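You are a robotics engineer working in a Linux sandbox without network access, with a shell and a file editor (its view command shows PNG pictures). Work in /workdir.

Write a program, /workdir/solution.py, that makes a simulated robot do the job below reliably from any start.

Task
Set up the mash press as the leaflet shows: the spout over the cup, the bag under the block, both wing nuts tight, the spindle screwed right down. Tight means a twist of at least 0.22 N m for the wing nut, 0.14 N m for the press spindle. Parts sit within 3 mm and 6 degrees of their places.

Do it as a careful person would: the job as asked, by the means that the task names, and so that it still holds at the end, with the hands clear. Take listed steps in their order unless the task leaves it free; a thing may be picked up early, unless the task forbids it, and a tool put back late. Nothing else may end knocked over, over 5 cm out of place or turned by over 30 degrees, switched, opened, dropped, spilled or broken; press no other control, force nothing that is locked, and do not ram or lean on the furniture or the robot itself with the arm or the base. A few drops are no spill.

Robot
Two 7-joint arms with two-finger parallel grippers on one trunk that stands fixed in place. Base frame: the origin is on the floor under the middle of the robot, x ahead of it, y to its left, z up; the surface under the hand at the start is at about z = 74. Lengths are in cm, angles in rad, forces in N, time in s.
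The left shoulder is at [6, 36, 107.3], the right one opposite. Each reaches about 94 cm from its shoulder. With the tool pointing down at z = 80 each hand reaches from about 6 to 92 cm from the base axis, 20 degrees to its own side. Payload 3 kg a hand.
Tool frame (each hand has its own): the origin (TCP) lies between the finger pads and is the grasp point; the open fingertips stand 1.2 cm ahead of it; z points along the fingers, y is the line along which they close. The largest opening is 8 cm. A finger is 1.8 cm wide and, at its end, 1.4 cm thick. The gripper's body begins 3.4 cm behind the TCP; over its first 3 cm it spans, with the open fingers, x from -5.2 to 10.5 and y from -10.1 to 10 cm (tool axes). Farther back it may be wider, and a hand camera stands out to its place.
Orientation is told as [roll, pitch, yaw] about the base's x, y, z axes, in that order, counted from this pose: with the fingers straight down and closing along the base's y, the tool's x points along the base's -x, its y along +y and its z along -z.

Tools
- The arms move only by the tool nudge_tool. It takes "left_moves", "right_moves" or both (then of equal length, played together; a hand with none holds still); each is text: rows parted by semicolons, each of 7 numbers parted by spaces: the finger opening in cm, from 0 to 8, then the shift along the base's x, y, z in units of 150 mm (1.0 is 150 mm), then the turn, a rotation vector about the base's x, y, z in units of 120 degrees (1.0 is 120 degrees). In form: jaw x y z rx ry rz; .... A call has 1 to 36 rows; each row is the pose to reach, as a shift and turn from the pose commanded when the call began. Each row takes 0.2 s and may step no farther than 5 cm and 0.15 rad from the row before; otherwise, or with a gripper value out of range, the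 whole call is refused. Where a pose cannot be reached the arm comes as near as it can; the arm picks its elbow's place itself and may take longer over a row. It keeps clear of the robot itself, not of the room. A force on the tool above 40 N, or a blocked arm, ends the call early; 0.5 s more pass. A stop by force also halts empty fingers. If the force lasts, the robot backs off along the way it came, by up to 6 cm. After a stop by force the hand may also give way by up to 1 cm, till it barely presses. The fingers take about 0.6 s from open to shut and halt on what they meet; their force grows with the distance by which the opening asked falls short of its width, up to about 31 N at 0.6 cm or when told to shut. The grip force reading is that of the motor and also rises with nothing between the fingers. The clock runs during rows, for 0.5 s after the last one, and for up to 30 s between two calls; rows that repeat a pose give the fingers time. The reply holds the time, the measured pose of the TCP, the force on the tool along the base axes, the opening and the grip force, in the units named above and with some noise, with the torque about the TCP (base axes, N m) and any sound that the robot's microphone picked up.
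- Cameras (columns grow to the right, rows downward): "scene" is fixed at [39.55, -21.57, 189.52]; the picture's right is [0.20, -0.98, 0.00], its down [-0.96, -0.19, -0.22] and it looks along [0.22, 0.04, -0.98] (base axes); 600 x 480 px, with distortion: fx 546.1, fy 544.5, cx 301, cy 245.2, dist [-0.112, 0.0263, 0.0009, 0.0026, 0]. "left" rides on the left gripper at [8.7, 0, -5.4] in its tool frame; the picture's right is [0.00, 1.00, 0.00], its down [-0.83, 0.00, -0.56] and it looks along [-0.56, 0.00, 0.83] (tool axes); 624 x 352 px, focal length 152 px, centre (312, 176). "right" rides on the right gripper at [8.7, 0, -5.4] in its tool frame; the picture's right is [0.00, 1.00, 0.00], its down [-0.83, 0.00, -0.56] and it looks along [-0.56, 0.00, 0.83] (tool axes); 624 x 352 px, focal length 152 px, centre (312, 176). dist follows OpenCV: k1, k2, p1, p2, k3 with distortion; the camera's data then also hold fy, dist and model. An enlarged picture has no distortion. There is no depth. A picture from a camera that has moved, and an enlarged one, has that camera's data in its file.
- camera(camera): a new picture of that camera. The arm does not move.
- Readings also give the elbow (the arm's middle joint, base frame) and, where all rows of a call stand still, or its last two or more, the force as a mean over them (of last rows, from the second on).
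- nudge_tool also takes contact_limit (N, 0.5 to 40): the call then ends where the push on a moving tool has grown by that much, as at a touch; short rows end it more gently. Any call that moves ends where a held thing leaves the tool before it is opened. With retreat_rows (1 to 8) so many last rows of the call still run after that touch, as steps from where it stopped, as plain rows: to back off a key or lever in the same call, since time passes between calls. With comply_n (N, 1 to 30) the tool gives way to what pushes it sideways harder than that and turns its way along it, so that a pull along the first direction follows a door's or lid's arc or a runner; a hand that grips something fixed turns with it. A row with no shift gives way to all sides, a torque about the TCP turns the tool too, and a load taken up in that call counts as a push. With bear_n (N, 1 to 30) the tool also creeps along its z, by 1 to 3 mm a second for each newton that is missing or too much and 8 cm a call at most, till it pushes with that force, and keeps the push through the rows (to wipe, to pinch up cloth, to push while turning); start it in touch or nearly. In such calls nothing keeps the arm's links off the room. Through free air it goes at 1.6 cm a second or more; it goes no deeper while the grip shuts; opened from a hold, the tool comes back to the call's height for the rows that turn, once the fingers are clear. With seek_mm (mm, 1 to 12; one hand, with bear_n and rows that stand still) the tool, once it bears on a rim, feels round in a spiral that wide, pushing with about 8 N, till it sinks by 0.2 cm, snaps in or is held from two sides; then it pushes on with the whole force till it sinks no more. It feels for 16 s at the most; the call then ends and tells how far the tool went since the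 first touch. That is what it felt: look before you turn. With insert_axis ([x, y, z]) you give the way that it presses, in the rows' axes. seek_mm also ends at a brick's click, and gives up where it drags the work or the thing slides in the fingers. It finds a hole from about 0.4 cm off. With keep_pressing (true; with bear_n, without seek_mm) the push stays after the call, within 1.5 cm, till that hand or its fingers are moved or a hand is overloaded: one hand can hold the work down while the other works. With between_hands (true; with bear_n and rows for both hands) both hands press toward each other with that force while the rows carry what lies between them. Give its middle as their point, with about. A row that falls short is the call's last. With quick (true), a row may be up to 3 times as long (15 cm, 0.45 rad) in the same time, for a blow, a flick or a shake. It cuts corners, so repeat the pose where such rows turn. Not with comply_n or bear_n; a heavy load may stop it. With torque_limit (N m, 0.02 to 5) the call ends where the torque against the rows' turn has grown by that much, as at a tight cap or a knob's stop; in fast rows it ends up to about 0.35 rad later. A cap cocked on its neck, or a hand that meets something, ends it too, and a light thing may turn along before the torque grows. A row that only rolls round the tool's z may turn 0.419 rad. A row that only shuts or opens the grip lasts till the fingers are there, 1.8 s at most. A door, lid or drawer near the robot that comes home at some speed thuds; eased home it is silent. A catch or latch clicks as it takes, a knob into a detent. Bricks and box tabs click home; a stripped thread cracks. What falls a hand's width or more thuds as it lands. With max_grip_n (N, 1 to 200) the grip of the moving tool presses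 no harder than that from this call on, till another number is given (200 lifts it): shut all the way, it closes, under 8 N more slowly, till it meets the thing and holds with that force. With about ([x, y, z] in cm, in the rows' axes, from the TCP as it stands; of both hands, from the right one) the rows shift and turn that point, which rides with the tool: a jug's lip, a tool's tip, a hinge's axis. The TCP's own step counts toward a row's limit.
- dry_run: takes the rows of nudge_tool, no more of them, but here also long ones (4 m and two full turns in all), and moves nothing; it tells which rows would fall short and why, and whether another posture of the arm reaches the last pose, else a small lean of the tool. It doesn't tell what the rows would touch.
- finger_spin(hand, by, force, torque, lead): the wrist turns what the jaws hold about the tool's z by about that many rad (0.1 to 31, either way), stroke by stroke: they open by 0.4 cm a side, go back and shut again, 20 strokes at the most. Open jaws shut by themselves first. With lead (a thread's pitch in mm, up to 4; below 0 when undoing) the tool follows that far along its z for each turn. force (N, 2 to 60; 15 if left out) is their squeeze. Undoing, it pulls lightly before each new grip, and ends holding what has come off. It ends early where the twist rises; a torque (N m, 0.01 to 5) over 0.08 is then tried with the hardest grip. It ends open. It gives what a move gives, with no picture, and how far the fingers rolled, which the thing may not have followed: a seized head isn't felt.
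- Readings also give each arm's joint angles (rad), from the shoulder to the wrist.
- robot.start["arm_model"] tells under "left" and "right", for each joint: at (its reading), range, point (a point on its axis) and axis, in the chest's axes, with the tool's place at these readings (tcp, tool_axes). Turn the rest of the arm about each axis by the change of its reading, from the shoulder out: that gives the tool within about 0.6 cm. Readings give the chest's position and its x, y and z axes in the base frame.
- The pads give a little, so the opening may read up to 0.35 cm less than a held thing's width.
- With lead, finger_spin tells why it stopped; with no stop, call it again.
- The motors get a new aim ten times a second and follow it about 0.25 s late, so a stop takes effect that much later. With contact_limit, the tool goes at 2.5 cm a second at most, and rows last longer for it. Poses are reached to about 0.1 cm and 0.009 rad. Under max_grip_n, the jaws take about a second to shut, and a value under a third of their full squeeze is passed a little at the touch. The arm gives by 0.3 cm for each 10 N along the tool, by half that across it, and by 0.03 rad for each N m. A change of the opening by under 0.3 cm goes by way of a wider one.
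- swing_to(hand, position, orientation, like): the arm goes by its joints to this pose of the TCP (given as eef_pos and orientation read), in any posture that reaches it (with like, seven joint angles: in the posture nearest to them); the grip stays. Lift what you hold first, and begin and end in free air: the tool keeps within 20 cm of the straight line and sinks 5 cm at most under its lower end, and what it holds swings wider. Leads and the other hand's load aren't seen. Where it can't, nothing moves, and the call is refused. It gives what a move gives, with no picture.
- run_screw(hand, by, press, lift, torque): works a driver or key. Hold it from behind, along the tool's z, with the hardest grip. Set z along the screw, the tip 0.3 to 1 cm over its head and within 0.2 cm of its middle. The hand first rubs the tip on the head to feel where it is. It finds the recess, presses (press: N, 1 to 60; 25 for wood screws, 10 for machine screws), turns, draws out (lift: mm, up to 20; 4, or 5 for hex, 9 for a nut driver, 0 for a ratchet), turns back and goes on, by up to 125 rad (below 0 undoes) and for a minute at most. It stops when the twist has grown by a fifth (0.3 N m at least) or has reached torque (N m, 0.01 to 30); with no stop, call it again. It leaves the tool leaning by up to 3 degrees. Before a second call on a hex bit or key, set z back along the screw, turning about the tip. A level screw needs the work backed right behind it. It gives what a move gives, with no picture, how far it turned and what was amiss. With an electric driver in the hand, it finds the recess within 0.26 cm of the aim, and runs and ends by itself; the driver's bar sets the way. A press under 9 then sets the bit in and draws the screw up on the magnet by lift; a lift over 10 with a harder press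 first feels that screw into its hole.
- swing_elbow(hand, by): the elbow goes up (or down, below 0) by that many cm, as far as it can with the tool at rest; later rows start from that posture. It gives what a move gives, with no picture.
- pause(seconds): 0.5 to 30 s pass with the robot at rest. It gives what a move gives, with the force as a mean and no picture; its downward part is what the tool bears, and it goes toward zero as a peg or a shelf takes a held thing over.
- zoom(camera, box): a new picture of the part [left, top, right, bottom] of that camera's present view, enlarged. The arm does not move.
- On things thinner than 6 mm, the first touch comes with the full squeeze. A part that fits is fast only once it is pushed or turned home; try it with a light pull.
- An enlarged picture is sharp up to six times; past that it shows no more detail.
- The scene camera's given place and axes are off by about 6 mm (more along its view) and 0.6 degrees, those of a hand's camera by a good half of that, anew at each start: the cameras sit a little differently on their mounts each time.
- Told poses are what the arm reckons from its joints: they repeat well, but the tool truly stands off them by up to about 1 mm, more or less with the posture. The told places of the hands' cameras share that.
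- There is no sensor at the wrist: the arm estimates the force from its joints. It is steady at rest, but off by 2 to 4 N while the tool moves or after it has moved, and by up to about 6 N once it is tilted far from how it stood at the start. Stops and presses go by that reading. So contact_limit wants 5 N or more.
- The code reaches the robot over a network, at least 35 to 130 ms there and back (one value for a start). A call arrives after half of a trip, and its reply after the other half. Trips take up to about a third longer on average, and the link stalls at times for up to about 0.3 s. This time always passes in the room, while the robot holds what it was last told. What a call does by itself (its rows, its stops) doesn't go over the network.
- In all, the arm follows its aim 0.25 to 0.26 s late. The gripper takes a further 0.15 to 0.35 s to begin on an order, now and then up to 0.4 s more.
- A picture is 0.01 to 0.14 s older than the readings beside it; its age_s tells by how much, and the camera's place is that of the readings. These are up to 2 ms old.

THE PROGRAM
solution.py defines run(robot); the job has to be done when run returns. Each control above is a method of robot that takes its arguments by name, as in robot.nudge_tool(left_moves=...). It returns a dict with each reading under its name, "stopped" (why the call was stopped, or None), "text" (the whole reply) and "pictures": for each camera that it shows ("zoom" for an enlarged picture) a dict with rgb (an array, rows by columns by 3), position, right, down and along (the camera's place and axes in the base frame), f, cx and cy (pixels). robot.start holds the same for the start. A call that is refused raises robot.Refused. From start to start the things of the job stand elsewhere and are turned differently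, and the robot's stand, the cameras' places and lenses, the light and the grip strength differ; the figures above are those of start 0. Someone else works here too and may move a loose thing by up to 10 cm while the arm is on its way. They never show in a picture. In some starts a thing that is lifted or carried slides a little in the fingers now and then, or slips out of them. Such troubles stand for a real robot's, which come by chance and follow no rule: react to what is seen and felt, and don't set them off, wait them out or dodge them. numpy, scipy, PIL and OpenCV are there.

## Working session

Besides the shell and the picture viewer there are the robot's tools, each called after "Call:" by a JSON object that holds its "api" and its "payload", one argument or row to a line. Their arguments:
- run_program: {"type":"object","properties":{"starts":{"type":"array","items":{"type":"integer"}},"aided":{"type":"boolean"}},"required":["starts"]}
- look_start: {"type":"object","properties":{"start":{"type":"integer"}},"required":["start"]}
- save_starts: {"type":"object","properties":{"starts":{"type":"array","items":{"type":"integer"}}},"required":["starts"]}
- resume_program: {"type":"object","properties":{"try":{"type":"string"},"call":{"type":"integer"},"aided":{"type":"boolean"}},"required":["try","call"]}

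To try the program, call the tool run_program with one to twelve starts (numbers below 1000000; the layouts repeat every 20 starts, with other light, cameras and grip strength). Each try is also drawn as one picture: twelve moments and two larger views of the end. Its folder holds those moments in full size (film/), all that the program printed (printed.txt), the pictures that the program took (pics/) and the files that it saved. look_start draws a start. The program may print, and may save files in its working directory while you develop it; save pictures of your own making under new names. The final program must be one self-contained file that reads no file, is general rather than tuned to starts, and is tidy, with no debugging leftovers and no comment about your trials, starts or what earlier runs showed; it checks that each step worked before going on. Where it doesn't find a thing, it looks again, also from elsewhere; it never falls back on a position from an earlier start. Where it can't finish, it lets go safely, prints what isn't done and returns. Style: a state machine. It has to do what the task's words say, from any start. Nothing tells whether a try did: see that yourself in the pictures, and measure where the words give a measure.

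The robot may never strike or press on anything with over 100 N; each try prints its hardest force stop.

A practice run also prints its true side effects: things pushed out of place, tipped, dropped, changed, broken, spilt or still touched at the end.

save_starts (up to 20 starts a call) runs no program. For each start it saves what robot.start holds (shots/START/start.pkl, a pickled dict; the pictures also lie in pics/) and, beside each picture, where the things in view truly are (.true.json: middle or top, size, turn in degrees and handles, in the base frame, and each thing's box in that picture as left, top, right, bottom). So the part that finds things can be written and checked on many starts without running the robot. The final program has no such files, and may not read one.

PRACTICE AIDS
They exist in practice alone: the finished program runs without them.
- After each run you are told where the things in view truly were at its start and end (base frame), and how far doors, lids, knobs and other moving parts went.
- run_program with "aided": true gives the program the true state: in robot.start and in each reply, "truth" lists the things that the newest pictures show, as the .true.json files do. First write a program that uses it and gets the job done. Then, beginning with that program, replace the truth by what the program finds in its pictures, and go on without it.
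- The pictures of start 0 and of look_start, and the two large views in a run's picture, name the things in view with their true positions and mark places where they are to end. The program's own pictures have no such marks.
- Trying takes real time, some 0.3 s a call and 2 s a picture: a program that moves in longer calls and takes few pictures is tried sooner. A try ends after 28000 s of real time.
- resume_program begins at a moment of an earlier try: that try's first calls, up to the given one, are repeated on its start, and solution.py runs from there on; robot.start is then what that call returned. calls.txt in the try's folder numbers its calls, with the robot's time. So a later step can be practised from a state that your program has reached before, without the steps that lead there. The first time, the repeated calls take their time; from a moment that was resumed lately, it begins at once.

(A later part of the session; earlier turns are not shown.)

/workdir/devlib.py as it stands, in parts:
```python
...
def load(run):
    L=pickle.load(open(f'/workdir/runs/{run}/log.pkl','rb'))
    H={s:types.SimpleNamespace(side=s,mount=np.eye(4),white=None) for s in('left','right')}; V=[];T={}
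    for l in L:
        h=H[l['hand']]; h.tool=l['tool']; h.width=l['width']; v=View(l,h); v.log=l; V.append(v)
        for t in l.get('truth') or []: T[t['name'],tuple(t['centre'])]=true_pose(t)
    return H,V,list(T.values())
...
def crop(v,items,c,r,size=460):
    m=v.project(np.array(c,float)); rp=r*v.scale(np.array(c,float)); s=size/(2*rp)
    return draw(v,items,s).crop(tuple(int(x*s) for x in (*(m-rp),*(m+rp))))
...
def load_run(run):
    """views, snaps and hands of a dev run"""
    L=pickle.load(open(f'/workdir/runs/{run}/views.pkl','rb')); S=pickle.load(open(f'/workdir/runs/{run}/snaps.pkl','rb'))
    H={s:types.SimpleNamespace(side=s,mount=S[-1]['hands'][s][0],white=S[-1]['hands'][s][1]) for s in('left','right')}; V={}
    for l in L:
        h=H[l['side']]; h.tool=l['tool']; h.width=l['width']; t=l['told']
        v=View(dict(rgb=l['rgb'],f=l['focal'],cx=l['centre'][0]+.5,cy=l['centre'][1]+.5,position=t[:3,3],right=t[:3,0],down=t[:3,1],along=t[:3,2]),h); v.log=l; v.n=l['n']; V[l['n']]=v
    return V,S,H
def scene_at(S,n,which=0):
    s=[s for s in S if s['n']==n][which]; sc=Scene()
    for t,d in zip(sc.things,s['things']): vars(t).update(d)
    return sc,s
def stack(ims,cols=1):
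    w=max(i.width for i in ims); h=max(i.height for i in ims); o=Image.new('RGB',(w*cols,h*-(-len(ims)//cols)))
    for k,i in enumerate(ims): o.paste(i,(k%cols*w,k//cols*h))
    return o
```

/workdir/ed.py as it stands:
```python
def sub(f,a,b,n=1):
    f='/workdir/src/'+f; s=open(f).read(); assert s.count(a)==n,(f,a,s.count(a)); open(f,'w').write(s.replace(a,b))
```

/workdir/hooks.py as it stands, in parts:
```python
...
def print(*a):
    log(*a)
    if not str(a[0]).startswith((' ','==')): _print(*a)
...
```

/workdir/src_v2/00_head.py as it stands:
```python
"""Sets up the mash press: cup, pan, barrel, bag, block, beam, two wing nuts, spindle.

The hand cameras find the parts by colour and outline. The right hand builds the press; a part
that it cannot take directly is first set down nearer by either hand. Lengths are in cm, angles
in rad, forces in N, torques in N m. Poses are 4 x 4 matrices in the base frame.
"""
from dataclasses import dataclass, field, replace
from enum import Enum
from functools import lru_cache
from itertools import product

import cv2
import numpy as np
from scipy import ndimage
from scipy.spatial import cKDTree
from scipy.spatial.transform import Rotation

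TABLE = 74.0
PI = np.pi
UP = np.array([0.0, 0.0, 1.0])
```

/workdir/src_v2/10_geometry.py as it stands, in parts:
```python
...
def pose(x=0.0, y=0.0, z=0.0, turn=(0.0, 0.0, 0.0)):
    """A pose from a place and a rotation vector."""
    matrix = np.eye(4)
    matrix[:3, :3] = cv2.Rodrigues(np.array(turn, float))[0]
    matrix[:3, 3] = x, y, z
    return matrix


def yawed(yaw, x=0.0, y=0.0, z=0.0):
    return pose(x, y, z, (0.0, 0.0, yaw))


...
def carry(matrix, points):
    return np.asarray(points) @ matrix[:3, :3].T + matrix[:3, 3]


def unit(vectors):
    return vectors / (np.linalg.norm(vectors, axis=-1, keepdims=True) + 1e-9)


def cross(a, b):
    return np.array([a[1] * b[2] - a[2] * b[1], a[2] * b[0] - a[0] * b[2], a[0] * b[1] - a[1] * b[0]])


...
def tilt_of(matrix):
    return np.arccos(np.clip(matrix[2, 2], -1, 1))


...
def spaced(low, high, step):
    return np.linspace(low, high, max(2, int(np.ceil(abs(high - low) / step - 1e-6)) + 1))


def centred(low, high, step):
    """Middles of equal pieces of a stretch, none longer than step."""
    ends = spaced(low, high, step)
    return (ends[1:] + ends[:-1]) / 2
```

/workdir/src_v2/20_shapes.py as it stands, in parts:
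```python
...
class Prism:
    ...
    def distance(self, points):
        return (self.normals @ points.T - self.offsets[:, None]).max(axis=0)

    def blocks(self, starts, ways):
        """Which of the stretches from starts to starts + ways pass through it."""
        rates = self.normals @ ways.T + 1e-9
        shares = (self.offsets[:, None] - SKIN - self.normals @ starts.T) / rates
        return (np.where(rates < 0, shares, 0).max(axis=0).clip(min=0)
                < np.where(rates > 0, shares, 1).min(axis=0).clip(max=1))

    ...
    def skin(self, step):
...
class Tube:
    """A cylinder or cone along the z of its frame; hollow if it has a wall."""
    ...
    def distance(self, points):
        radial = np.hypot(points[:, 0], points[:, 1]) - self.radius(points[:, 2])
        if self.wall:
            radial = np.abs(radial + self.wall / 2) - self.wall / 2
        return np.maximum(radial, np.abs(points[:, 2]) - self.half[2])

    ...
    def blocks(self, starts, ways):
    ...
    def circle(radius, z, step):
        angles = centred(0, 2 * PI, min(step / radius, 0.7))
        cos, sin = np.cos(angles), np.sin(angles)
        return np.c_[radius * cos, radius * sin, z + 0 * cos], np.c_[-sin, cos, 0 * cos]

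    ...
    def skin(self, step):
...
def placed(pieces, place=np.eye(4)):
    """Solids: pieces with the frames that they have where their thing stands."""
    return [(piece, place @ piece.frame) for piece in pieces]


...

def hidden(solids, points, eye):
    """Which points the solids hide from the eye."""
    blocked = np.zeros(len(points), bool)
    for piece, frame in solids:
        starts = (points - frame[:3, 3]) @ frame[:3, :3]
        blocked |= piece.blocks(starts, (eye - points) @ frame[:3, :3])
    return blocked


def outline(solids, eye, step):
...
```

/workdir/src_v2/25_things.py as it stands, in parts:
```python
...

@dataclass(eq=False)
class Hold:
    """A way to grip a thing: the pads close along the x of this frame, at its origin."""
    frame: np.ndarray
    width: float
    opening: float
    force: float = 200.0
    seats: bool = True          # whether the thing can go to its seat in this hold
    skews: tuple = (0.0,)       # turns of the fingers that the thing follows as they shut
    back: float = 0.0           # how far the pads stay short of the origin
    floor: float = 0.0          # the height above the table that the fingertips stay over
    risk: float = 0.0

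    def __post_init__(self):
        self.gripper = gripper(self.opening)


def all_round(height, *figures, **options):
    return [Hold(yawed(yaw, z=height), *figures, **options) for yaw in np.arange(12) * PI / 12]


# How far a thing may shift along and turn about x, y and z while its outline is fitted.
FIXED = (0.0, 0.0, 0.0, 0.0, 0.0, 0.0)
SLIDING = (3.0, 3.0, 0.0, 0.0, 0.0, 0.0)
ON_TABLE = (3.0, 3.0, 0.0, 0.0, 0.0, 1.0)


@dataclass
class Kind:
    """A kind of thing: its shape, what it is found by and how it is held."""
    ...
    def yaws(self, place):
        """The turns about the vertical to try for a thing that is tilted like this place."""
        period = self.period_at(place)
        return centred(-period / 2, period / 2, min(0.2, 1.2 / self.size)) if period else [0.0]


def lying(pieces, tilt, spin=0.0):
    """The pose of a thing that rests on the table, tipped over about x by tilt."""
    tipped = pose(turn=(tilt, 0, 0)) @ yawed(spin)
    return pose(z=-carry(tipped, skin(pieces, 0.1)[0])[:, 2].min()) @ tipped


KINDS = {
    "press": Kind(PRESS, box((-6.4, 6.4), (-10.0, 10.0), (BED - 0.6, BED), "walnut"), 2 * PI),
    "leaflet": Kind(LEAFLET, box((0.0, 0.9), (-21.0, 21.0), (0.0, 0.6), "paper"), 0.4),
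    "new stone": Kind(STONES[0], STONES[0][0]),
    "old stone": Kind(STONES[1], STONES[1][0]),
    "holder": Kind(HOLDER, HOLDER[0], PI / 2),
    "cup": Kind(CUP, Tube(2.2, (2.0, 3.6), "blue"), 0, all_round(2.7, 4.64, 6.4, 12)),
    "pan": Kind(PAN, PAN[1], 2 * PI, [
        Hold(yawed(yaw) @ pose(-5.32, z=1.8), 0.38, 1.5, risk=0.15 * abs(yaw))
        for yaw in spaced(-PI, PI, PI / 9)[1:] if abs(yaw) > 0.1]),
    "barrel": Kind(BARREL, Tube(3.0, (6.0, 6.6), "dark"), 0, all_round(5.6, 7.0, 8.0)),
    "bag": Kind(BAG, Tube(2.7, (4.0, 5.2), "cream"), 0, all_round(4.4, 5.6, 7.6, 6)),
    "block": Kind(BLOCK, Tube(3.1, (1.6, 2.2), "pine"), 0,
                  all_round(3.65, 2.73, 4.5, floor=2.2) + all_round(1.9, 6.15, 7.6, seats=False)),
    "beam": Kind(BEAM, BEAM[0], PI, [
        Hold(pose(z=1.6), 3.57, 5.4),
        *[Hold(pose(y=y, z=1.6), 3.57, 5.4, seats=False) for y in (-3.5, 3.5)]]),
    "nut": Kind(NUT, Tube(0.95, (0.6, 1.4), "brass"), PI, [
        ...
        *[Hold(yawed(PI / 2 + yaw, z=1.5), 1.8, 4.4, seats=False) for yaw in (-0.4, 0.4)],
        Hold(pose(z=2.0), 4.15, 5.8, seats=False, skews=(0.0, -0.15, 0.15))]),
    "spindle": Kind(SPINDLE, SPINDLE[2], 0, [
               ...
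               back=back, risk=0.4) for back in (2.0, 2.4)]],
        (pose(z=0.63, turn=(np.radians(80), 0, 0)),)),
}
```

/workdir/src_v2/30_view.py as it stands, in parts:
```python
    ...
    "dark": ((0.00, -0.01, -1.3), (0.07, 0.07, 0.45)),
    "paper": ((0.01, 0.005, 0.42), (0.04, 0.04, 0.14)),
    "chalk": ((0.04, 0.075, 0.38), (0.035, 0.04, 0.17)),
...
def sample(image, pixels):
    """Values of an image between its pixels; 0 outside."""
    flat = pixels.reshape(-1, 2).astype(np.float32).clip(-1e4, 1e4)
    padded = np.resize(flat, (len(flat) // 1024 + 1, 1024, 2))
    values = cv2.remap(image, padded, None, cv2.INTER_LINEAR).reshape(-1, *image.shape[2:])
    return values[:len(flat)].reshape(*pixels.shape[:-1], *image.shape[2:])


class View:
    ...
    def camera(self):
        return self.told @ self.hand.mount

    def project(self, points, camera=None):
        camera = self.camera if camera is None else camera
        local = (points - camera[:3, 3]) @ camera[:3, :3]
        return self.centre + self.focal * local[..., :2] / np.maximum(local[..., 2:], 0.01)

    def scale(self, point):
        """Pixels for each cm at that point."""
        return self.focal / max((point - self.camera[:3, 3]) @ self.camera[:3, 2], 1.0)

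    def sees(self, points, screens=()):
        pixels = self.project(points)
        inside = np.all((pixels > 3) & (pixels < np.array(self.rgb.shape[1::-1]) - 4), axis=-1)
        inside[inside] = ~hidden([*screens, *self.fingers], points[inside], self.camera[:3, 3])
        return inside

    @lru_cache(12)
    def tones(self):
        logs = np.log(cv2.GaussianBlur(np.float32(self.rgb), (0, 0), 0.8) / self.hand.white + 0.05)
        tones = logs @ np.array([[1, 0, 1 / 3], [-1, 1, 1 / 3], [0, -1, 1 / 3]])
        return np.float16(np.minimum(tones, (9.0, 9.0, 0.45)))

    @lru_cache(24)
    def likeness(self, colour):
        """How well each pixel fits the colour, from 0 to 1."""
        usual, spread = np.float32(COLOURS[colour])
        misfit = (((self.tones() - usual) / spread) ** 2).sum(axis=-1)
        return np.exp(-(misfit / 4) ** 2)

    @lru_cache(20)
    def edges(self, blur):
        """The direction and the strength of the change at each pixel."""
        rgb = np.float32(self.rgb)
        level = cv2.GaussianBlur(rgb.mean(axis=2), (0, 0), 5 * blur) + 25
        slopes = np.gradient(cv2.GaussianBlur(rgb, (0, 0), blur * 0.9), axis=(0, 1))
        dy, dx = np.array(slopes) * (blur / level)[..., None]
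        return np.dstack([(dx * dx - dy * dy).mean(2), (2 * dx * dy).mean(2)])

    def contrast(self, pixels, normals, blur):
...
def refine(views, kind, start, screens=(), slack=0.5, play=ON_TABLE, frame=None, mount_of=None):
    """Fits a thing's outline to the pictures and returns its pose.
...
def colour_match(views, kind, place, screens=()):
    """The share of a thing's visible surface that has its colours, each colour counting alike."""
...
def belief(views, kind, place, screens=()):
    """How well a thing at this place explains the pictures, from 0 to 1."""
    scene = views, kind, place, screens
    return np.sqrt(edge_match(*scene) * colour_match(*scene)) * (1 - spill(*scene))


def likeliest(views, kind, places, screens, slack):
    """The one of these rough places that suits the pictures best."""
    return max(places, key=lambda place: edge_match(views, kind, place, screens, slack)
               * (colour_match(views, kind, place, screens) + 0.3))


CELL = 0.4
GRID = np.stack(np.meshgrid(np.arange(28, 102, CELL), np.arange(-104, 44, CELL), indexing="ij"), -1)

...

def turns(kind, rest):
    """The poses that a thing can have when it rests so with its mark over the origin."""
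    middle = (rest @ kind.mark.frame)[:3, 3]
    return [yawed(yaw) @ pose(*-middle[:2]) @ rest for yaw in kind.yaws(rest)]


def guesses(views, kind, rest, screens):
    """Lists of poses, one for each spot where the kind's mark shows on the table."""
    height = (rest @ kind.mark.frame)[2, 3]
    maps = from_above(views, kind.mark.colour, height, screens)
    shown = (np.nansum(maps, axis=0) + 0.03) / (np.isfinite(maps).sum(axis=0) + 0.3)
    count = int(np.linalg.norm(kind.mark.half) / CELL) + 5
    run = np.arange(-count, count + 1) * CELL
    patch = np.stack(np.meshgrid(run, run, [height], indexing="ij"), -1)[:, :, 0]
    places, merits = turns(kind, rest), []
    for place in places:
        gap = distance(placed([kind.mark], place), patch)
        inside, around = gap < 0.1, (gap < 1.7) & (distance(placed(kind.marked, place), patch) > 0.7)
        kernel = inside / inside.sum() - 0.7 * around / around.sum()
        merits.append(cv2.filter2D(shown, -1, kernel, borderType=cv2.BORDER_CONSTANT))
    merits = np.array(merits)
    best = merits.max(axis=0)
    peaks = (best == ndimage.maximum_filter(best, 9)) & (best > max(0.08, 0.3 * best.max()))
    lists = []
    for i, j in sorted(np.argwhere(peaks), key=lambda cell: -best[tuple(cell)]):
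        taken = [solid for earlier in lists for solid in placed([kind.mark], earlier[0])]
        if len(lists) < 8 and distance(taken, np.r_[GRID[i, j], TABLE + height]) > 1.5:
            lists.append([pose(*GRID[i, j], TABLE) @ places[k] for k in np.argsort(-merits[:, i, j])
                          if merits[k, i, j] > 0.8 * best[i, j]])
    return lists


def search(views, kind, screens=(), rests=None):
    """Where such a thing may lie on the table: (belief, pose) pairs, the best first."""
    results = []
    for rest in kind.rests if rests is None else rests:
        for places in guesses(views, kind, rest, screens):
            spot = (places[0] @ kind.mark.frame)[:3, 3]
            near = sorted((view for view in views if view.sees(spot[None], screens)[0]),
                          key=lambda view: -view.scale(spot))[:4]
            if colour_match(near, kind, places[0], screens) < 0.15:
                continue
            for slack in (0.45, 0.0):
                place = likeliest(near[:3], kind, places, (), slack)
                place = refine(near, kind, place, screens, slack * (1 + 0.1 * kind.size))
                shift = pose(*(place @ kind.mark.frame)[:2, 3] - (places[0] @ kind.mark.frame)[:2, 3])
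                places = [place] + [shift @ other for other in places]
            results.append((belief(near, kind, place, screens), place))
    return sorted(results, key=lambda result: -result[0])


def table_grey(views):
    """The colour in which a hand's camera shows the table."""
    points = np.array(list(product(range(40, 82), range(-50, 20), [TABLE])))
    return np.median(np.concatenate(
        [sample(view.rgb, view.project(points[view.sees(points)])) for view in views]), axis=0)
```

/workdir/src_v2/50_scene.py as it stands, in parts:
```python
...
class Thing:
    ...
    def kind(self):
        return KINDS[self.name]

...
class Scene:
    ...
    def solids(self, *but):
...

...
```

View /workdir/tmp/v.png

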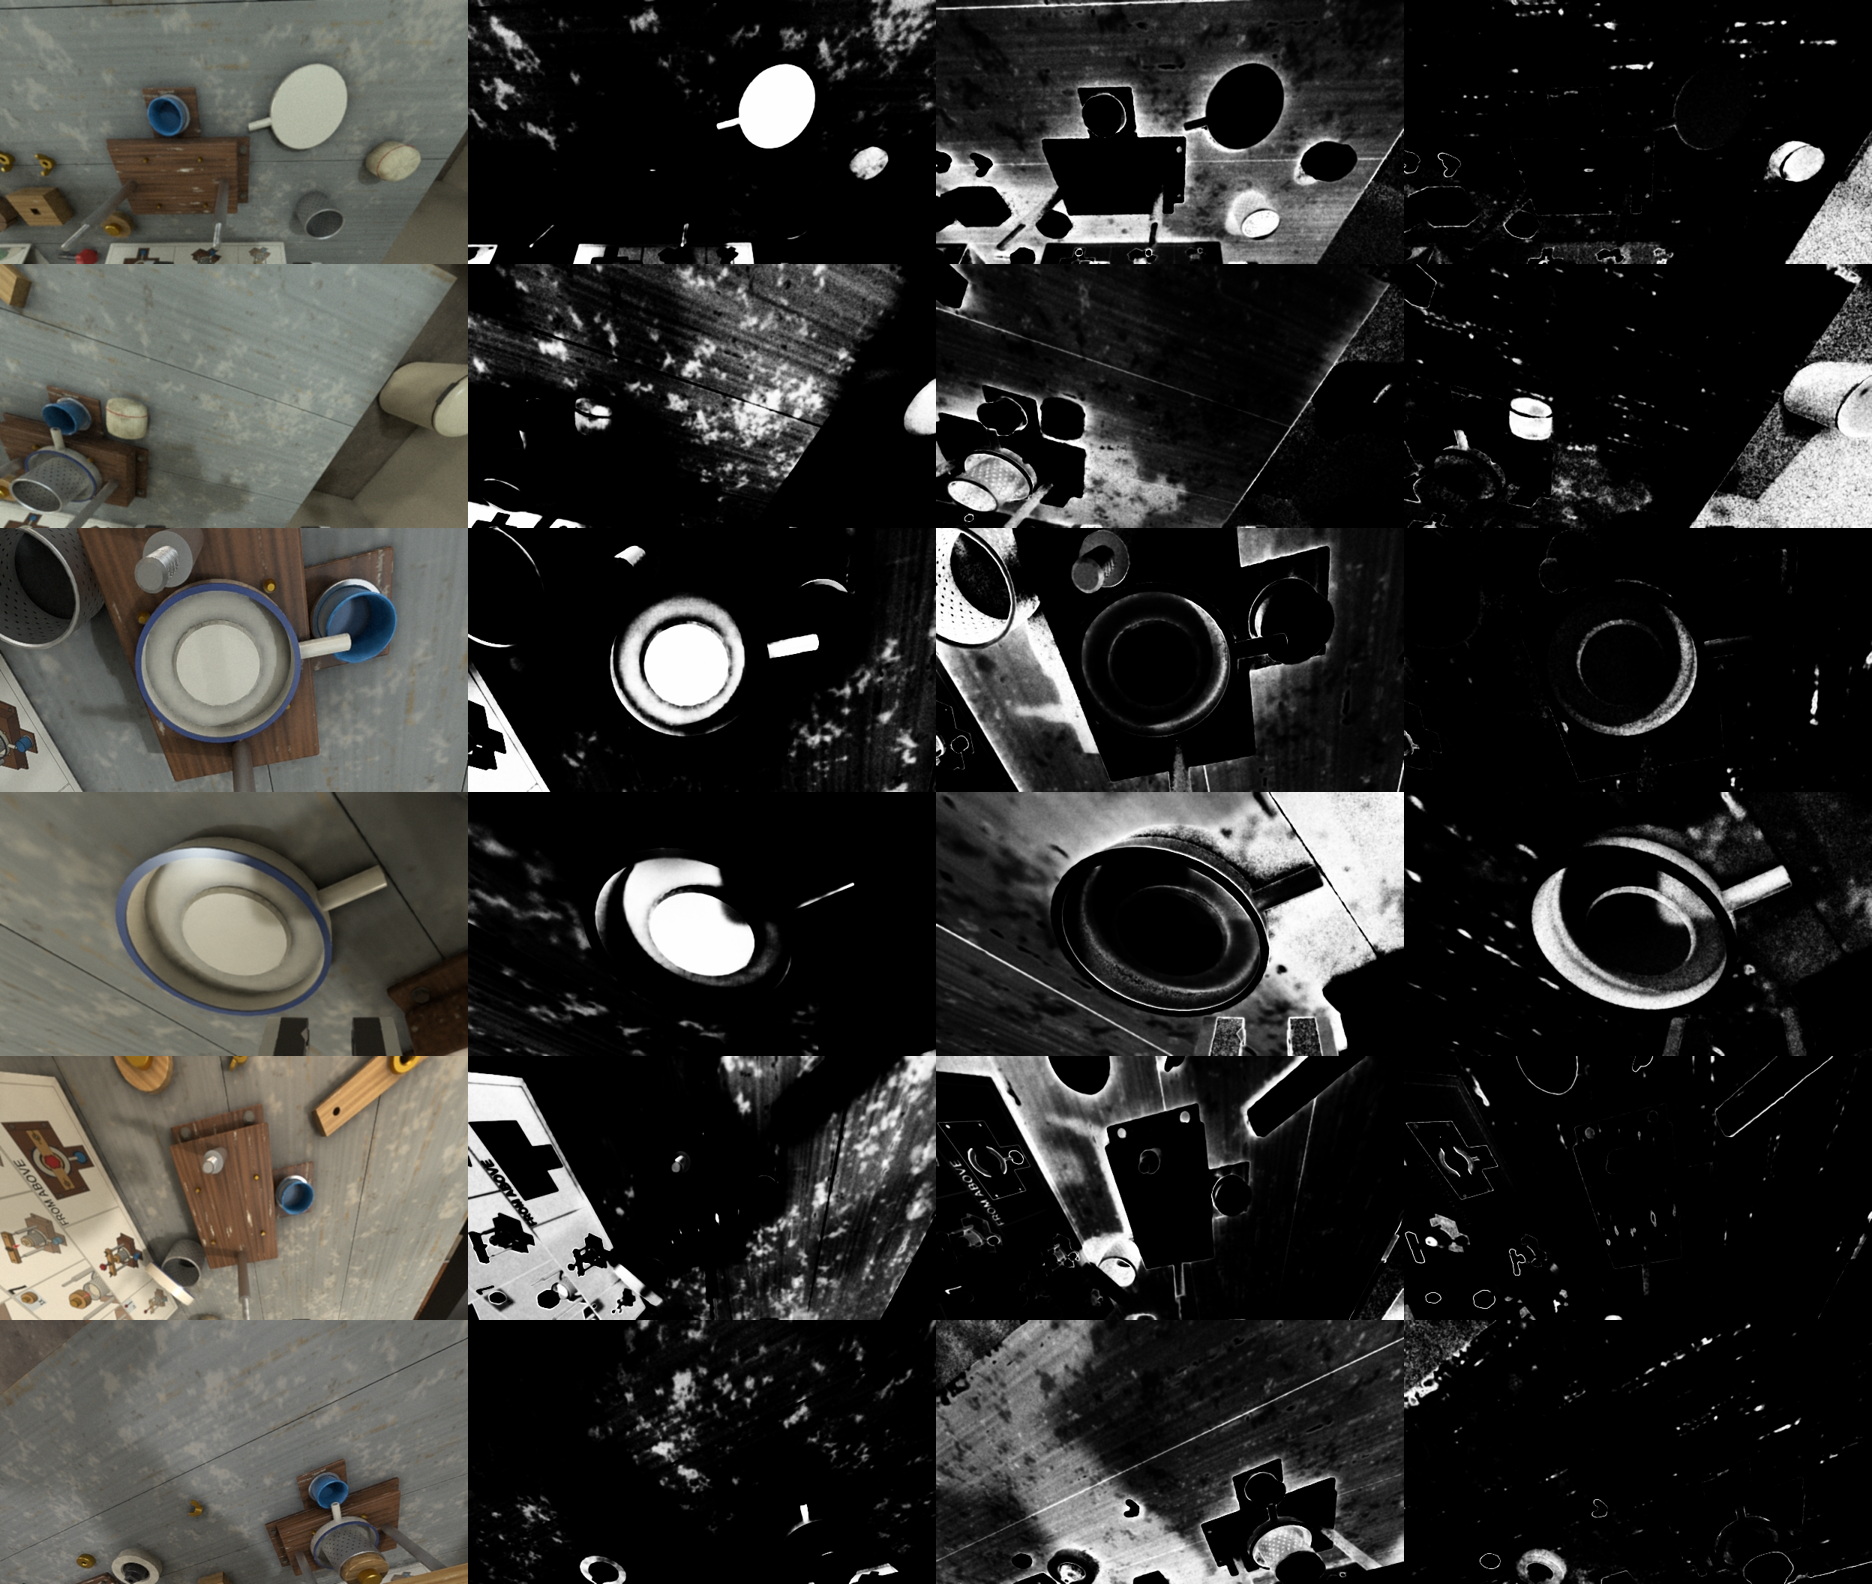

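```bash
cd /workdir; cat > /tmp/e1.py <<'E'
from ed import sub
sub('00_head.py','from scipy.spatial import cKDTree','from scipy.spatial import ConvexHull, cKDTree')
sub('10_geometry.py','''def unit(vectors):''','''def carry_each(matrices, points):
    return points @ matrices[:, :3, :3].transpose(0, 2, 1) + matrices[:, None, :3, 3]


def turned_about(point, turn):
    return pose(*point, turn) @ pose(*-np.asarray(point))


def unit(vectors):''')
# ---- kinds
sub('25_things.py','''@dataclass
class Kind:
    """A kind of thing: its shape, what it is found by and how it is held."""
    pieces: list
    mark: object                # a piece whose colour stands out
    period: float = 0.0         # the turn about its z within which it is looked for; 0 if round
    holds: list = ()
    rests: tuple = (np.eye(4),)  # the ways in which it can lie on the table

    def __post_init__(self):
''','''@dataclass
class Accent:
    """A thin line on a thing that tells apart poses in which its body looks much the same."""
    points: np.ndarray
    tone: int                   # the one in which it exceeds what is beside it
    width: float
    alike: np.ndarray


SPOUT = Accent(np.outer(spaced(6.0, 8.6, 0.2), (-1, 0, 0)) + 0.9 * UP, 2, 0.3,
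               np.array([yawed(yaw) for yaw in centred(-PI, PI, 0.015)]))
STRING = Accent(Tube.circle(2.85, 3.9, 0.5)[0], 0, 0.15, np.array([
    turned_about(2.55 * UP, tilt * np.array([np.cos(way), np.sin(way), 0.0]))
    for tilt in centred(0, PI, 0.07) for way in centred(0, 2 * PI, 0.07 / np.sin(tilt))]))


@dataclass
class Kind:
    """A kind of thing: its shape, what it is found by and how it is held."""
    pieces: list
    mark: object                # a piece whose colour stands out
    period: float = 0.0         # the turn about its z within which it is looked for; 0 if round
    holds: list = ()
    tints: tuple = ()           # all the colours by which it differs from the table
    accent: Accent = None
    rest: np.ndarray = field(default_factory=pose)      # how it lies on the table

    def __post_init__(self):
''')
sub('25_things.py','''def lying(pieces, tilt, spin=0.0):
    """The pose of a thing that rests on the table, tipped over about x by tilt."""
    tipped = pose(turn=(tilt, 0, 0)) @ yawed(spin)
    return pose(z=-carry(tipped, skin(pieces, 0.1)[0])[:, 2].min()) @ tipped


''','')
sub('25_things.py','''        return centred(-period / 2, period / 2, min(0.2, 1.2 / self.size)) if period else [0.0]
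''','''        return centred(-period / 2, period / 2, min(0.2, 1.2 / self.size)) if period else [0.0]

    def tipped(self, place):
        """By how much it is tilted from the way in which it rests."""
        return tilt_of(place) - tilt_of(self.rest)

    def rests(self, place):
        return abs(self.tipped(place)) < 0.13 and abs(place[2, 3] - TABLE - self.rest[2, 3]) < 0.45

    def righted(self, place, share=1.0):
        """The pose tilted back towards the way in which it rests, and set on the table."""
        place = pose(turn=unit(cross(place[:3, 2], UP)) * share * self.tipped(place)) @ place
        return place
''')
sub('25_things.py','''0, all_round(2.7, 4.64, 6.4, 12)),''','''0, all_round(2.7, 4.64, 6.4, 12), ("blue",)),''')
sub('25_things.py','''if abs(yaw) > 0.1]),''','''if abs(yaw) > 0.1], ("bright", "cream", "navy"), SPOUT),''')
sub('25_things.py','''all_round(5.6, 7.0, 8.0)),''','''all_round(5.6, 7.0, 8.0), ("dim", "dark")),''')
sub('25_things.py','''all_round(4.4, 5.6, 7.6, 6)),''','''all_round(4.4, 5.6, 7.6, 6), ("cream",), STRING),''')
sub('25_things.py','''6.15, 7.6, seats=False)),''','''6.15, 7.6, seats=False), ("pine", "brass")),''')
sub('25_things.py','''for y in (-3.5, 3.5)]]),''','''for y in (-3.5, 3.5)]], ("pine", "brass")),''')
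sub('25_things.py','''-0.15, 0.15))]),''','''-0.15, 0.15))], ("brass",)),''')
sub('25_things.py','''        (pose(z=0.63, turn=(np.radians(80), 0, 0)),)),''','''        ("red",), rest=pose(z=0.63, turn=(np.radians(80), 0, 0))),''')
sub('30_view.py','''    "paper": (''','''    "dim": ((0.00, 0.00, -0.75), (0.05, 0.06, 0.35)),
    "bright": ((0.02, 0.04, 0.45), (0.05, 0.08, 0.13)),
    "paper": (''')
sub('30_view.py','''def turns(kind, rest):
    """The poses that a thing can have when it rests so with its mark over the origin."""
    middle = (rest @ kind.mark.frame)[:3, 3]
    return [yawed(yaw) @ pose(*-middle[:2]) @ rest for yaw in kind.yaws(rest)]


def guesses(views, kind, rest, screens):
    """Lists of poses, one for each spot where the kind's mark shows on the table."""
    height = (rest @ kind.mark.frame)[2, 3]
''','''def guesses(views, kind, screens):
    """Lists of poses, one for each spot where the kind's mark shows on the table."""
    x, y, height = (kind.rest @ kind.mark.frame)[:3, 3]
''')
sub('30_view.py','''    places, merits = turns(kind, rest), []
''','''    places, merits = [yawed(yaw) @ pose(-x, -y) @ kind.rest for yaw in kind.yaws(kind.rest)], []
''')
s=open('src/30_view.py').read()
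a=s.index('def search(views'); b=s.index('def table_grey')
s=s[:a]+'''def nearest_views(views, spot, screens, count):
    return sorted((view for view in views if view.sees(spot[None], screens)[0]),
                  key=lambda view: -view.scale(spot))[:count]


def search(views, kind, screens=()):
    """Where such a thing may rest on the table, as (belief, pose) pairs."""
    for places in guesses(views, kind, screens):
        near = nearest_views(views, (places[0] @ kind.mark.frame)[:3, 3], screens, 4)
        if colour_match(near, kind, places[0], screens) < 0.15:
            continue
        for slack in (0.45, 0.0):
            place = likeliest(near[:3], kind, places, (), slack)
            place = refine(near, kind, place, screens, slack * (1 + 0.1 * kind.size))
            shift = pose(*(place @ kind.mark.frame)[:2, 3] - (places[0] @ kind.mark.frame)[:2, 3])
            places = [place] + [shift @ other for other in places]
        if kind.accent:
            turned = by_accent(near, kind, place, screens)
            if kind.tipped(turned) > 0.5:
                continue
            place = refine(near, kind, turned, screens, 0.0) if kind.period else place
        yield belief(near, kind, place, screens), place


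def filling(views, kind, points, screens):
    """How surely the points are filled with the kind's tints, by those views that can tell."""
    values = np.array([sample(view.tinted(kind.tints), view.project(points)) for view in views])
    framed = np.array([view.frames(points) for view in views])
    likely = (values > 0.3).sum(axis=0) >= np.maximum(0.4 * framed.sum(axis=0), 2)
    points, values = points[likely], values[:, likely]
    twins = [solid for solid in screens if solid[0].colour in (*kind.tints, *kind.colours, "paper")
             and solid[0].colour]
    for view, row in zip(views, values):
        eye = view.camera[:3, 3]
        row[~view.sees(points, screens) | hidden(twins, eye + 4 * (points - eye), eye)] = 2.0
    lowest_three = np.sort(np.vstack([values, np.full(len(points), 2.0)]), axis=0)[:3]
    filled = np.zeros(len(likely), np.float32)
    filled[likely] = np.where(lowest_three > 1, 0.2, lowest_three).mean(axis=0) ** 2
    return filled


def lumps(views, kind, screens):
    """The middles of the largest lumps of the kind's tints that no known thing explains."""
    layers = [np.dstack([GRID[::2, ::2], np.full(GRID[::2, ::2].shape[:2], z)])
              for z in TABLE + np.arange(0.8, 22, 2 * CELL)]
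    filled = np.array([filling(views, kind, layer.reshape(-1, 3), screens) for layer in layers])
    filled = filled.reshape(-1, *layers[0].shape[:2])
    labels, count = ndimage.label(filled > max(0.25, 0.45 * filled.max()), np.ones((3, 3, 3)))
    masses = ndimage.sum(filled ** 2, labels, range(1, count + 1))
    return [np.average(np.array(layers)[labels == k + 1], axis=0, weights=filled[labels == k + 1])
            for k in np.argsort(-masses)[:3]]


def climbs(views, kind, middle, screens):
    """Poses near the middle in which the thing fills out a lump, found by climbing from all round."""
    body = kind.skin if "red" not in kind.tints else kind.skin[kind.colours == "red"]
    centre, faces = body.mean(axis=0), ConvexHull(body).equations
    shell = body + 0.8 * faces[np.argmax(body @ faces[:, :3].T + faces[:, 3], axis=1), :3]
    shell = shell[(shell @ faces[:, :3].T + faces[:, 3]).max(axis=1) > 0.5]
    run = np.arange(-3 - 0.7 * kind.size, 3 + 0.7 * kind.size, CELL)
    cube = middle + np.stack(np.meshgrid(run, run, run, indexing="ij"), -1).reshape(-1, 3)
    taken = (distance(screens, cube) < -0.2) | (cube[:, 2] < TABLE - 0.2)
    filled = np.zeros(len(cube))
    filled[~taken] = filling(views, kind, cube[~taken], screens)
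    filled, taken = (np.float32(values).reshape(3 * [len(run)]) for values in (filled, taken))

    def mean_at(volume, places, points):
        cells = (carry_each(places, points[::len(points) // 120 + 1]) - middle - run[0]) / CELL
        return ndimage.map_coordinates(volume, cells.transpose(2, 0, 1), order=1).mean(axis=1)

    chance = np.random.default_rng(0)
    places, merits = np.array(400 * [pose(*middle - centre)]), np.full(400, -9.0)
    for stride in [9.0, *np.geomspace(1.0, 0.1, 50)]:
        moves = np.array(400 * [np.eye(4)])
        moves[:, :3, :3] = Rotation.from_rotvec(chance.normal(0, 0.3 * stride, (400, 3))).as_matrix()
        moves[:, :3, 3] = chance.normal(0, 0.6 * min(stride, 1.0), (400, 3))
        tried = places @ pose(*centre) @ moves @ pose(*-centre)
        gains = (mean_at(filled, tried, body) - 0.7 * mean_at(filled, tried, shell)
                 - 2 * mean_at(taken, tried, kind.skin))
        places[gains > merits], merits = tried[gains > merits], np.maximum(gains, merits)
    distinct = []
    for place in places[np.argsort(-merits)]:
        points = carry(place, kind.skin)
        if len(distinct) < 16 and all(distance(placed(kind.pieces, other), points).max() > 0.5
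                                      for other in distinct):
            distinct.append(place)
    return distinct


def hunt(views, kind, screens=()):
    """Where such a thing may lie in any way, also on other things, as (belief, pose) pairs."""
    for middle in lumps(views, kind, screens):
        near = nearest_views(views, middle, (), 5)
        for place in climbs(near, kind, middle, screens) if len(near) > 1 else ():
            for slack in (0.5, 0.0):
                place = by_accent(near, kind, place, screens) if kind.accent else place
                place = refine(near, kind, place, screens, slack, LOOSE,
                               pose(*carry(place, kind.skin).mean(axis=0)))
            yield belief(near, kind, place, screens), place


'''+s[b:]
s=s.replace('''CELL = 0.4
''','''def by_accent(views, kind, place, screens):
    """Of the poses that look like this one, that in which the thing's accent shows best."""
    accent = kind.accent
    points, total = carry_each(place @ accent.alike, accent.points), 0.0
    for view in views:
        tone, width = np.float32(view.tones()[..., accent.tone]), accent.width * view.scale(place[:3, 3])
        ridges = cv2.GaussianBlur(tone, (0, 0), width) - cv2.GaussianBlur(tone, (0, 0), 3 * width)
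        total += np.tanh(sample(ridges, view.project(points)) / 0.08) * view.sees(points, screens)
    return place @ accent.alike[np.argmax(np.sum(total, axis=1))] if views else place


CELL = 0.4
''')
s=s.replace('''    def sees(self, points, screens=()):
        pixels = self.project(points)
        inside = np.all((pixels > 3) & (pixels < np.array(self.rgb.shape[1::-1]) - 4), axis=-1)
''','''    def frames(self, points):
        pixels = self.project(points)
        return np.all((pixels > 3) & (pixels < np.array(self.rgb.shape[1::-1]) - 4), axis=-1)

    def sees(self, points, screens=()):
        inside = self.frames(points)
''')
s=s.replace('''    @lru_cache(20)
    def edges''','''    @lru_cache(12)
    def tinted(self, colours):
        """How well each pixel fits any of the colours, with thin gaps closed."""
        best = np.max([self.likeness(colour) for colour in colours], axis=0)
        return cv2.morphologyEx(best, cv2.MORPH_CLOSE, np.ones((5, 5)))

    @lru_cache(20)
    def edges''')
open('src/30_view.py','w').write(s)
sub('25_things.py','''ON_TABLE = (3.0, 3.0, 0.0, 0.0, 0.0, 1.0)
''','''ON_TABLE = (3.0, 3.0, 0.0, 0.0, 0.0, 1.0)
LOOSE = (1.0, 1.0, 1.0, 0.3, 0.3, 0.3)
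''')
E
python3 /tmp/e1.py 2>&1 | tail -3 || true
cat > t_hunt.py <<'E'
from devlib import *
import sys
cases=[('037_start12',1,(56,62),55),('037_start12',1,(56,86),55),('037_start9',1,(62,70),61),('037_start9',1,(62,92),61),('038_start12',3,(144,150),142),('038_start12',3,(144,172),142),('038_start12',3,(246,256),246),('038_start17',7,(277,284),275),('038_start17',7,(277,306),275),('038_start19',5,(172,177),170)]
if len(sys.argv)>1: cases=[cases[int(a)] for a in sys.argv[1:]]
NAMES={'cup':'drip cup','pan':'drip pan','barrel':'perforated barrel','bag':'cassava mash bag','block':'pressing block','beam':'cross beam','nut':'wing nut','spindle':'press spindle'}
ims=[]
for run,k,(a,b),n in cases:
    V,S,H=load_run(run); sc,s=scene_at(S,n); part=sc.parts[k]; views=[V[m] for m in V if a<=m<=b]; scr=sc.solids(part)
    t=time.time(); R=sorted(hunt(views,part.kind,scr),key=lambda r:-r[0])
    print(run,part.name,len(views),f'{time.time()-t:.0f}s',[(t['centre'],t['yaw'],t['tilt']) for v in views[-1:] for t in v.log['truth'] or [] if t['name']==NAMES[part.name]], 'rest',[round(m,2) for m,p in search(views,part.kind,scr)])
    for m,p in R[:3]: print('   ',round(m,2),carry(p,part.kind.skin).mean(0),round(np.degrees(tilt_of(p))))
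    if R:
        p=R[0][1]; c=carry(p,part.kind.skin).mean(0)
        ims+=[crop(v,[(part.kind,p,scr)],c,part.kind.size*.8+1,300) for v in nearest_views(views,c,(),2)]
stack(ims,4).save('tmp/v.png')
E
cd /workdir; PYTHONPATH=/workdir python3 /tmp/e1.py; python3 t_hunt.py
```

```text
Still running in the background as job /tmp/bash_jobs.1000/5d193c2c34b3 (pid 26694).Traceback (most recent call last):
  File "/tmp/e1.py", line 2, in <module>
    sub('00_head.py','from scipy.spatial import cKDTree','from scipy.spatial import ConvexHull, cKDTree')
    ~~~^^^^^^^^^^^^^^^^^^^^^^^^^^^^^^^^^^^^^^^^^^^^^^^^^^^^^^^^^^^^^^^^^^^^^^^^^^^^^^^^^^^^^^^^^^^^^^^^^^
  File "/workdir/ed.py", line 2, in sub
    f='/workdir/src/'+f; s=open(f).read(); assert s.count(a)==n,(f,a,s.count(a)); open(f,'w').write(s.replace(a,b))
                                                  ^^^^^^^^^^^^^
AssertionError: ('/workdir/src/00_head.py', 'from scipy.spatial import cKDTree', 0)
```

```bash
cd /workdir; cat /tmp/bash_jobs.1000/5d193c2c34b3/stdout; kill -- -$(cat /tmp/bash_jobs.1000/5d193c2c34b3/pid); sleep 1; timeout 500 python3 -u -m cProfile -s cumtime t_hunt.py 7 2>&1 | head -40 | cut -c1-150
```

```text
038_start17 nut 2 18s [([67.1, -26.8, 93.2], 171.0, 0), ([51.6, -42.0, 74.9], 140.0, 90)] rest [np.float64(0.46), np.float64(0.41)]
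    0.7 [ 51.74 -41.82  75.07] 93
    0.7 [ 51.76 -41.83  75.07] 93
    0.7 [ 51.74 -41.82  75.08] 94
         5501964 function calls (5480709 primitive calls) in 21.512 seconds

   Ordered by: cumulative time

   ncalls  tottime  percall  cumtime  percall filename:lineno(function)
    435/1    0.010    0.000   21.514   21.514 {built-in method builtins.exec}
        1    0.001    0.001   21.514   21.514 t_hunt.py:1(<module>)
1492/1489    0.005    0.000   17.614    0.012 {built-in method builtins.sorted}
       49    0.004    0.000   17.563    0.358 30_view.py:390(hunt)
      100    0.135    0.001   11.551    0.116 30_view.py:158(refine)
      990    0.098    0.000   11.480    0.012 30_view.py:107(__init__)
      514    0.011    0.000   11.471    0.022 30_view.py:153(traces)
     1374    0.066    0.000    7.642    0.006 30_view.py:60(sees)
     1533    1.537    0.001    7.470    0.005 20_shapes.py:135(hidden)
     1003    0.333    0.000    5.165    0.005 20_shapes.py:144(outline)
    40177    0.865    0.000    4.250    0.000 20_shapes.py:83(blocks)
    52115    2.320    0.000    3.046    0.000 20_shapes.py:73(passage)
        3    0.094    0.031    3.029    1.010 30_view.py:354(climbs)
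    37733    0.445    0.000    2.848    0.000 20_shapes.py:31(outline)
       50    0.002    0.000    2.718    0.054 30_view.py:237(belief)
      459    0.284    0.001    2.698    0.006 30_view.py:367(mean_at)
       58    0.005    0.000    1.930    0.033 __init__.py:1(<module>)
      459    0.015    0.000    1.929    0.004 _interpolation.py:374(map_coordinates)
      459    1.861    0.004    1.861    0.004 {built-in method scipy.ndimage._nd_image.geometric_transform}
      114    0.008    0.000    1.808    0.016 30_view.py:227(edge_match)
    22964    1.217    0.000    1.679    0.000 20_shapes.py:24(blocks)
    520/2    0.005    0.000    1.624    0.812 <frozen importlib._bootstrap>:1349(_find_and_load)
    519/2    0.003    0.000    1.623    0.812 <frozen importlib._bootstrap>:1304(_find_and_load_unlocked)
    499/2    0.003    0.000    1.623    0.811 <frozen importlib._bootstrap>:911(_load_unlocked)
    406/2    0.002    0.000    1.623    0.811 <frozen importlib._bootstrap_external>:1017(exec_module)
   1244/5    0.009    0.000    1.616    0.323 <frozen importlib._bootstrap>:480(_call_with_frames_removed)
        1    0.001    0.001    1.591    1.591 devlib.py:1(<module>)
    41817    0.184    0.000    1.334    0.000 10_geometry.py:96(centred)
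        3    0.001    0.000    1.251    0.417 30_view.py:306(search)
    42848    0.238    0.000    1.207    0.000 10_geometry.py:92(spaced)
    41357    0.748    0.000    1.028    0.000 _index_tricks_impl.py:344(__getitem__)
```

```bash
cd /workdir; cat > /tmp/e2.py <<'E'
from ed import sub
sub('20_shapes.py','''    blocked = np.zeros(len(points), bool)
    for piece, frame in solids:
        starts = (points - frame[:3, 3]) @ frame[:3, :3]
        blocked |= piece.blocks(starts, (eye - points) @ frame[:3, :3])
    return blocked
''','''    blocked = np.zeros(len(points), bool)
    if len(points) and solids:
        for piece, frame in near_line(solids, points, eye):
            starts = (points - frame[:3, 3]) @ frame[:3, :3]
            blocked |= piece.blocks(starts, (eye - points) @ frame[:3, :3])
    return blocked
''')
sub('20_shapes.py','''def hidden(solids, points, eye):''','''def near_line(solids, points, eye):
    """Those of the solids that may lie between the points and the eye."""
    middle = points.mean(axis=0)
    centres = np.array([frame[:3, 3] for _, frame in solids]) - eye
    sizes = np.linalg.norm([piece.half for piece, _ in solids], axis=1)
    shares = (centres @ (middle - eye) / np.sum((middle - eye) ** 2)).clip(0, 1)
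    gaps = np.linalg.norm(centres - shares[:, None] * (middle - eye), axis=1) - sizes
    return [solids[k] for k in np.flatnonzero(gaps < np.linalg.norm(points - middle, axis=1).max())]


def hidden(solids, points, eye):''')
sub('30_view.py','len(distinct) < 16','len(distinct) < 10')
E
PYTHONPATH=/workdir python3 /tmp/e2.py; timeout 560 python3 -u t_hunt.py 0 2 4 6 7 9
```

```text
037_start12 pan 2 10s [([62.2, 5.0, 75.0], -166.0, 180)] rest [np.float64(0.24)]
    0.45 [61.71  5.88 76.38] 19
    0.31 [61.59  5.56 80.58] 136
    0.3 [59.36  3.88 79.16] 85
037_start9 pan 3 12s [([82.0, -6.1, 78.0], -30.0, 128)] rest [np.float64(0.23), np.float64(0.19), np.float64(0.15), np.float64(0.19), np.float64(0.19)]
    0.39 [80.6  -5.69 79.86] 49
    0.39 [81.38 -4.97 78.71] 48
    0.38 [80.98 -5.79 79.52] 49
038_start12 bag 2 11s [([59.2, -4.3, 76.8], -89.0, 93)] rest []
    0.52 [59.02 -3.88 77.74] 126
    0.4 [59.34 -3.42 77.16] 96
    0.38 [59.54 -3.68 76.62] 98
038_start12 bag 4 41s [([71.9, -14.0, 86.7], -31.0, 79)] rest []
    0.66 [ 71.96 -13.94  86.78] 78
    0.66 [ 71.98 -13.91  86.75] 78
    0.65 [ 71.96 -13.94  86.79] 78
038_start17 nut 2 7s [([67.1, -26.8, 93.2], 171.0, 0), ([51.6, -42.0, 74.9], 140.0, 90)] rest [np.float64(0.46), np.float64(0.41)]
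    0.7 [ 51.74 -41.82  75.07] 93
    0.7 [ 51.76 -41.83  75.07] 93
    0.7 [ 51.74 -41.82  75.08] 94
038_start19 beam 2 10s [([56.4, -18.9, 75.4], -90.0, 0)] rest [np.float64(0.86)]
    0.52 [ 56.84 -19.08  76.87] 60
    0.5 [ 56.53 -19.14  77.79] 100
    0.5 [ 56.53 -18.95  77.8 ] 101
```

```bash
cd /workdir; cat > finals.py <<'E'
import sys,glob,pickle,numpy as np
SEAT={'drip cup':(-10,0,76.4),'drip pan':(-1.7,0,79.5),'perforated barrel':(0,0,82.2),'cassava mash bag':(0,0,82.0),'pressing block':(0,0,86.4),'cross beam':(0,0,91.4),'press spindle':(0,0,93.2)}
for d in sorted(sum([glob.glob(f'/workdir/runs/{a}*') for a in sys.argv[1:]],[])):
    try: L=pickle.load(open(d+'/views.pkl','rb')); S=pickle.load(open(d+'/snaps.pkl','rb'))
    except Exception: continue
    P=S[-1]['things'][0]['place']; last={}
    for l in L:
        for t in l['truth'] or []: last[t['name']]=t
    out=[]
    for n,(x,y,z) in SEAT.items():
        if n in last:
            t=last[n]; e=np.array(t['centre'])-np.r_[(P@[x,y,0,1])[:2],z]
            out.append(f"{n.split()[-1][:4]} {np.hypot(*e[:2]):.2f}"+(f"/z{e[2]:.1f}" if abs(e[2])>.15 else '')+(f"/t{t['tilt']}" if t['tilt']>1 else '')+(f"/{t['yaw']+90:.0f}d" if n=='drip pan' else ''))
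    print(d.split('/')[-1],' '.join(out))
E
python3 finals.py 036 037 038
```

```text
036_start14 cup 0.17 pan 0.08/1d barr 0.23 bag 0.40 bloc 0.30 beam 0.18 spin 0.18
036_start4 cup 0.02 pan 0.11/-1d barr 0.20 bag 0.11 bloc 0.32 beam 0.11 spin 0.11
036_start6 cup 0.04 pan 0.06/-1d barr 0.19 bag 0.19 bloc 0.28 beam 0.06 spin 0.06
036_start7 cup 0.02 pan 15.48/z-4.5/124d barr 18.16/z-4.9 bag 24.92/z-5.4 bloc 15.73/z-10.6 beam 21.24/z-16.0 spin 31.22/z-17.7/t80
037_start10 cup 0.16 pan 0.16/0d barr 0.12 bag 0.15 bloc 0.12 beam 0.17 spin 0.17
037_start12 cup 0.07 pan 20.64/z-4.5/t180/-76d barr 26.90/z-4.9 bag 35.86/z-5.4 bloc 19.97/z-10.6 beam 31.88/z-16.0 spin 37.89/z-17.7/t80
037_start13 cup 0.06 pan 0.06/1d barr 0.14 bag 0.06 bloc 0.14 beam 0.14 spin 0.14
037_start17 cup 0.10 pan 0.06/1d barr 0.10 bag 0.06 bloc 0.24 beam 0.06 spin 0.06
037_start18 cup 0.09 pan 0.06/0d barr 0.10 bag 0.32 bloc 0.18 beam 0.18 spin 0.18
037_start19 cup 0.11 pan 0.08/0d barr 0.07 bag 0.21 bloc 0.17 beam 0.07 spin 0.07
037_start3 cup 0.12 pan 0.09/-1d barr 0.06 bag 0.17 bloc 0.05 beam 0.06 spin 0.06
037_start5 cup 0.15 pan 0.47/19d barr 0.14 bag 0.27 bloc 0.27 beam 0.15 spin 0.15
037_start8 cup 0.06 pan 0.08/-1d barr 0.17 bag 0.39 bloc 0.16 beam 0.07 spin 0.07
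037_start9 cup 0.10 pan 21.06/z-1.5/t128/60d barr 13.96/z-4.9 bag 31.51/z-5.4 bloc 20.14/z-10.6 beam 25.98/z-16.0 spin 32.63/z-17.7/t80
038_start12 cup 0.11 pan 0.17/2d barr 0.17 bag 0.17/z4.7/t79 bloc 19.96/z-10.6 beam 31.89/z-16.0 spin 37.87/z-17.7/t80
038_start14 cup 0.17 pan 0.17/-1d barr 0.17 bag 0.27 bloc 0.27 beam 0.17 spin 0.17
038_start17 cup 0.05 pan 0.05/1d barr 0.17 bag 0.32 bloc 0.26 beam 0.05 spin 33.77/z-17.7/t80
038_start18 cup 0.05 pan 0.17/1d barr 0.11 bag 0.25 bloc 0.19 beam 0.11 spin 0.11
038_start19 cup 0.04 pan 0.08/0d barr 0.15 bag 0.28 bloc 0.24 beam 15.67/z-16.0 spin 28.88/z-17.7/t80
038_start7 cup 0.01 pan 0.01/-1d barr 0.09 bag 0.41 bloc 0.11 beam 0.01 spin 0.01
038_start8 cup 0.06 pan 0.06/1d barr 0.17 bag 0.38 bloc 0.17 beam 0.10 spin 0.10
038_start9 cup 0.03 pan 0.10/-1d barr 0.07 bag 0.17 bloc 0.10 beam 0.04 spin 0.04
```

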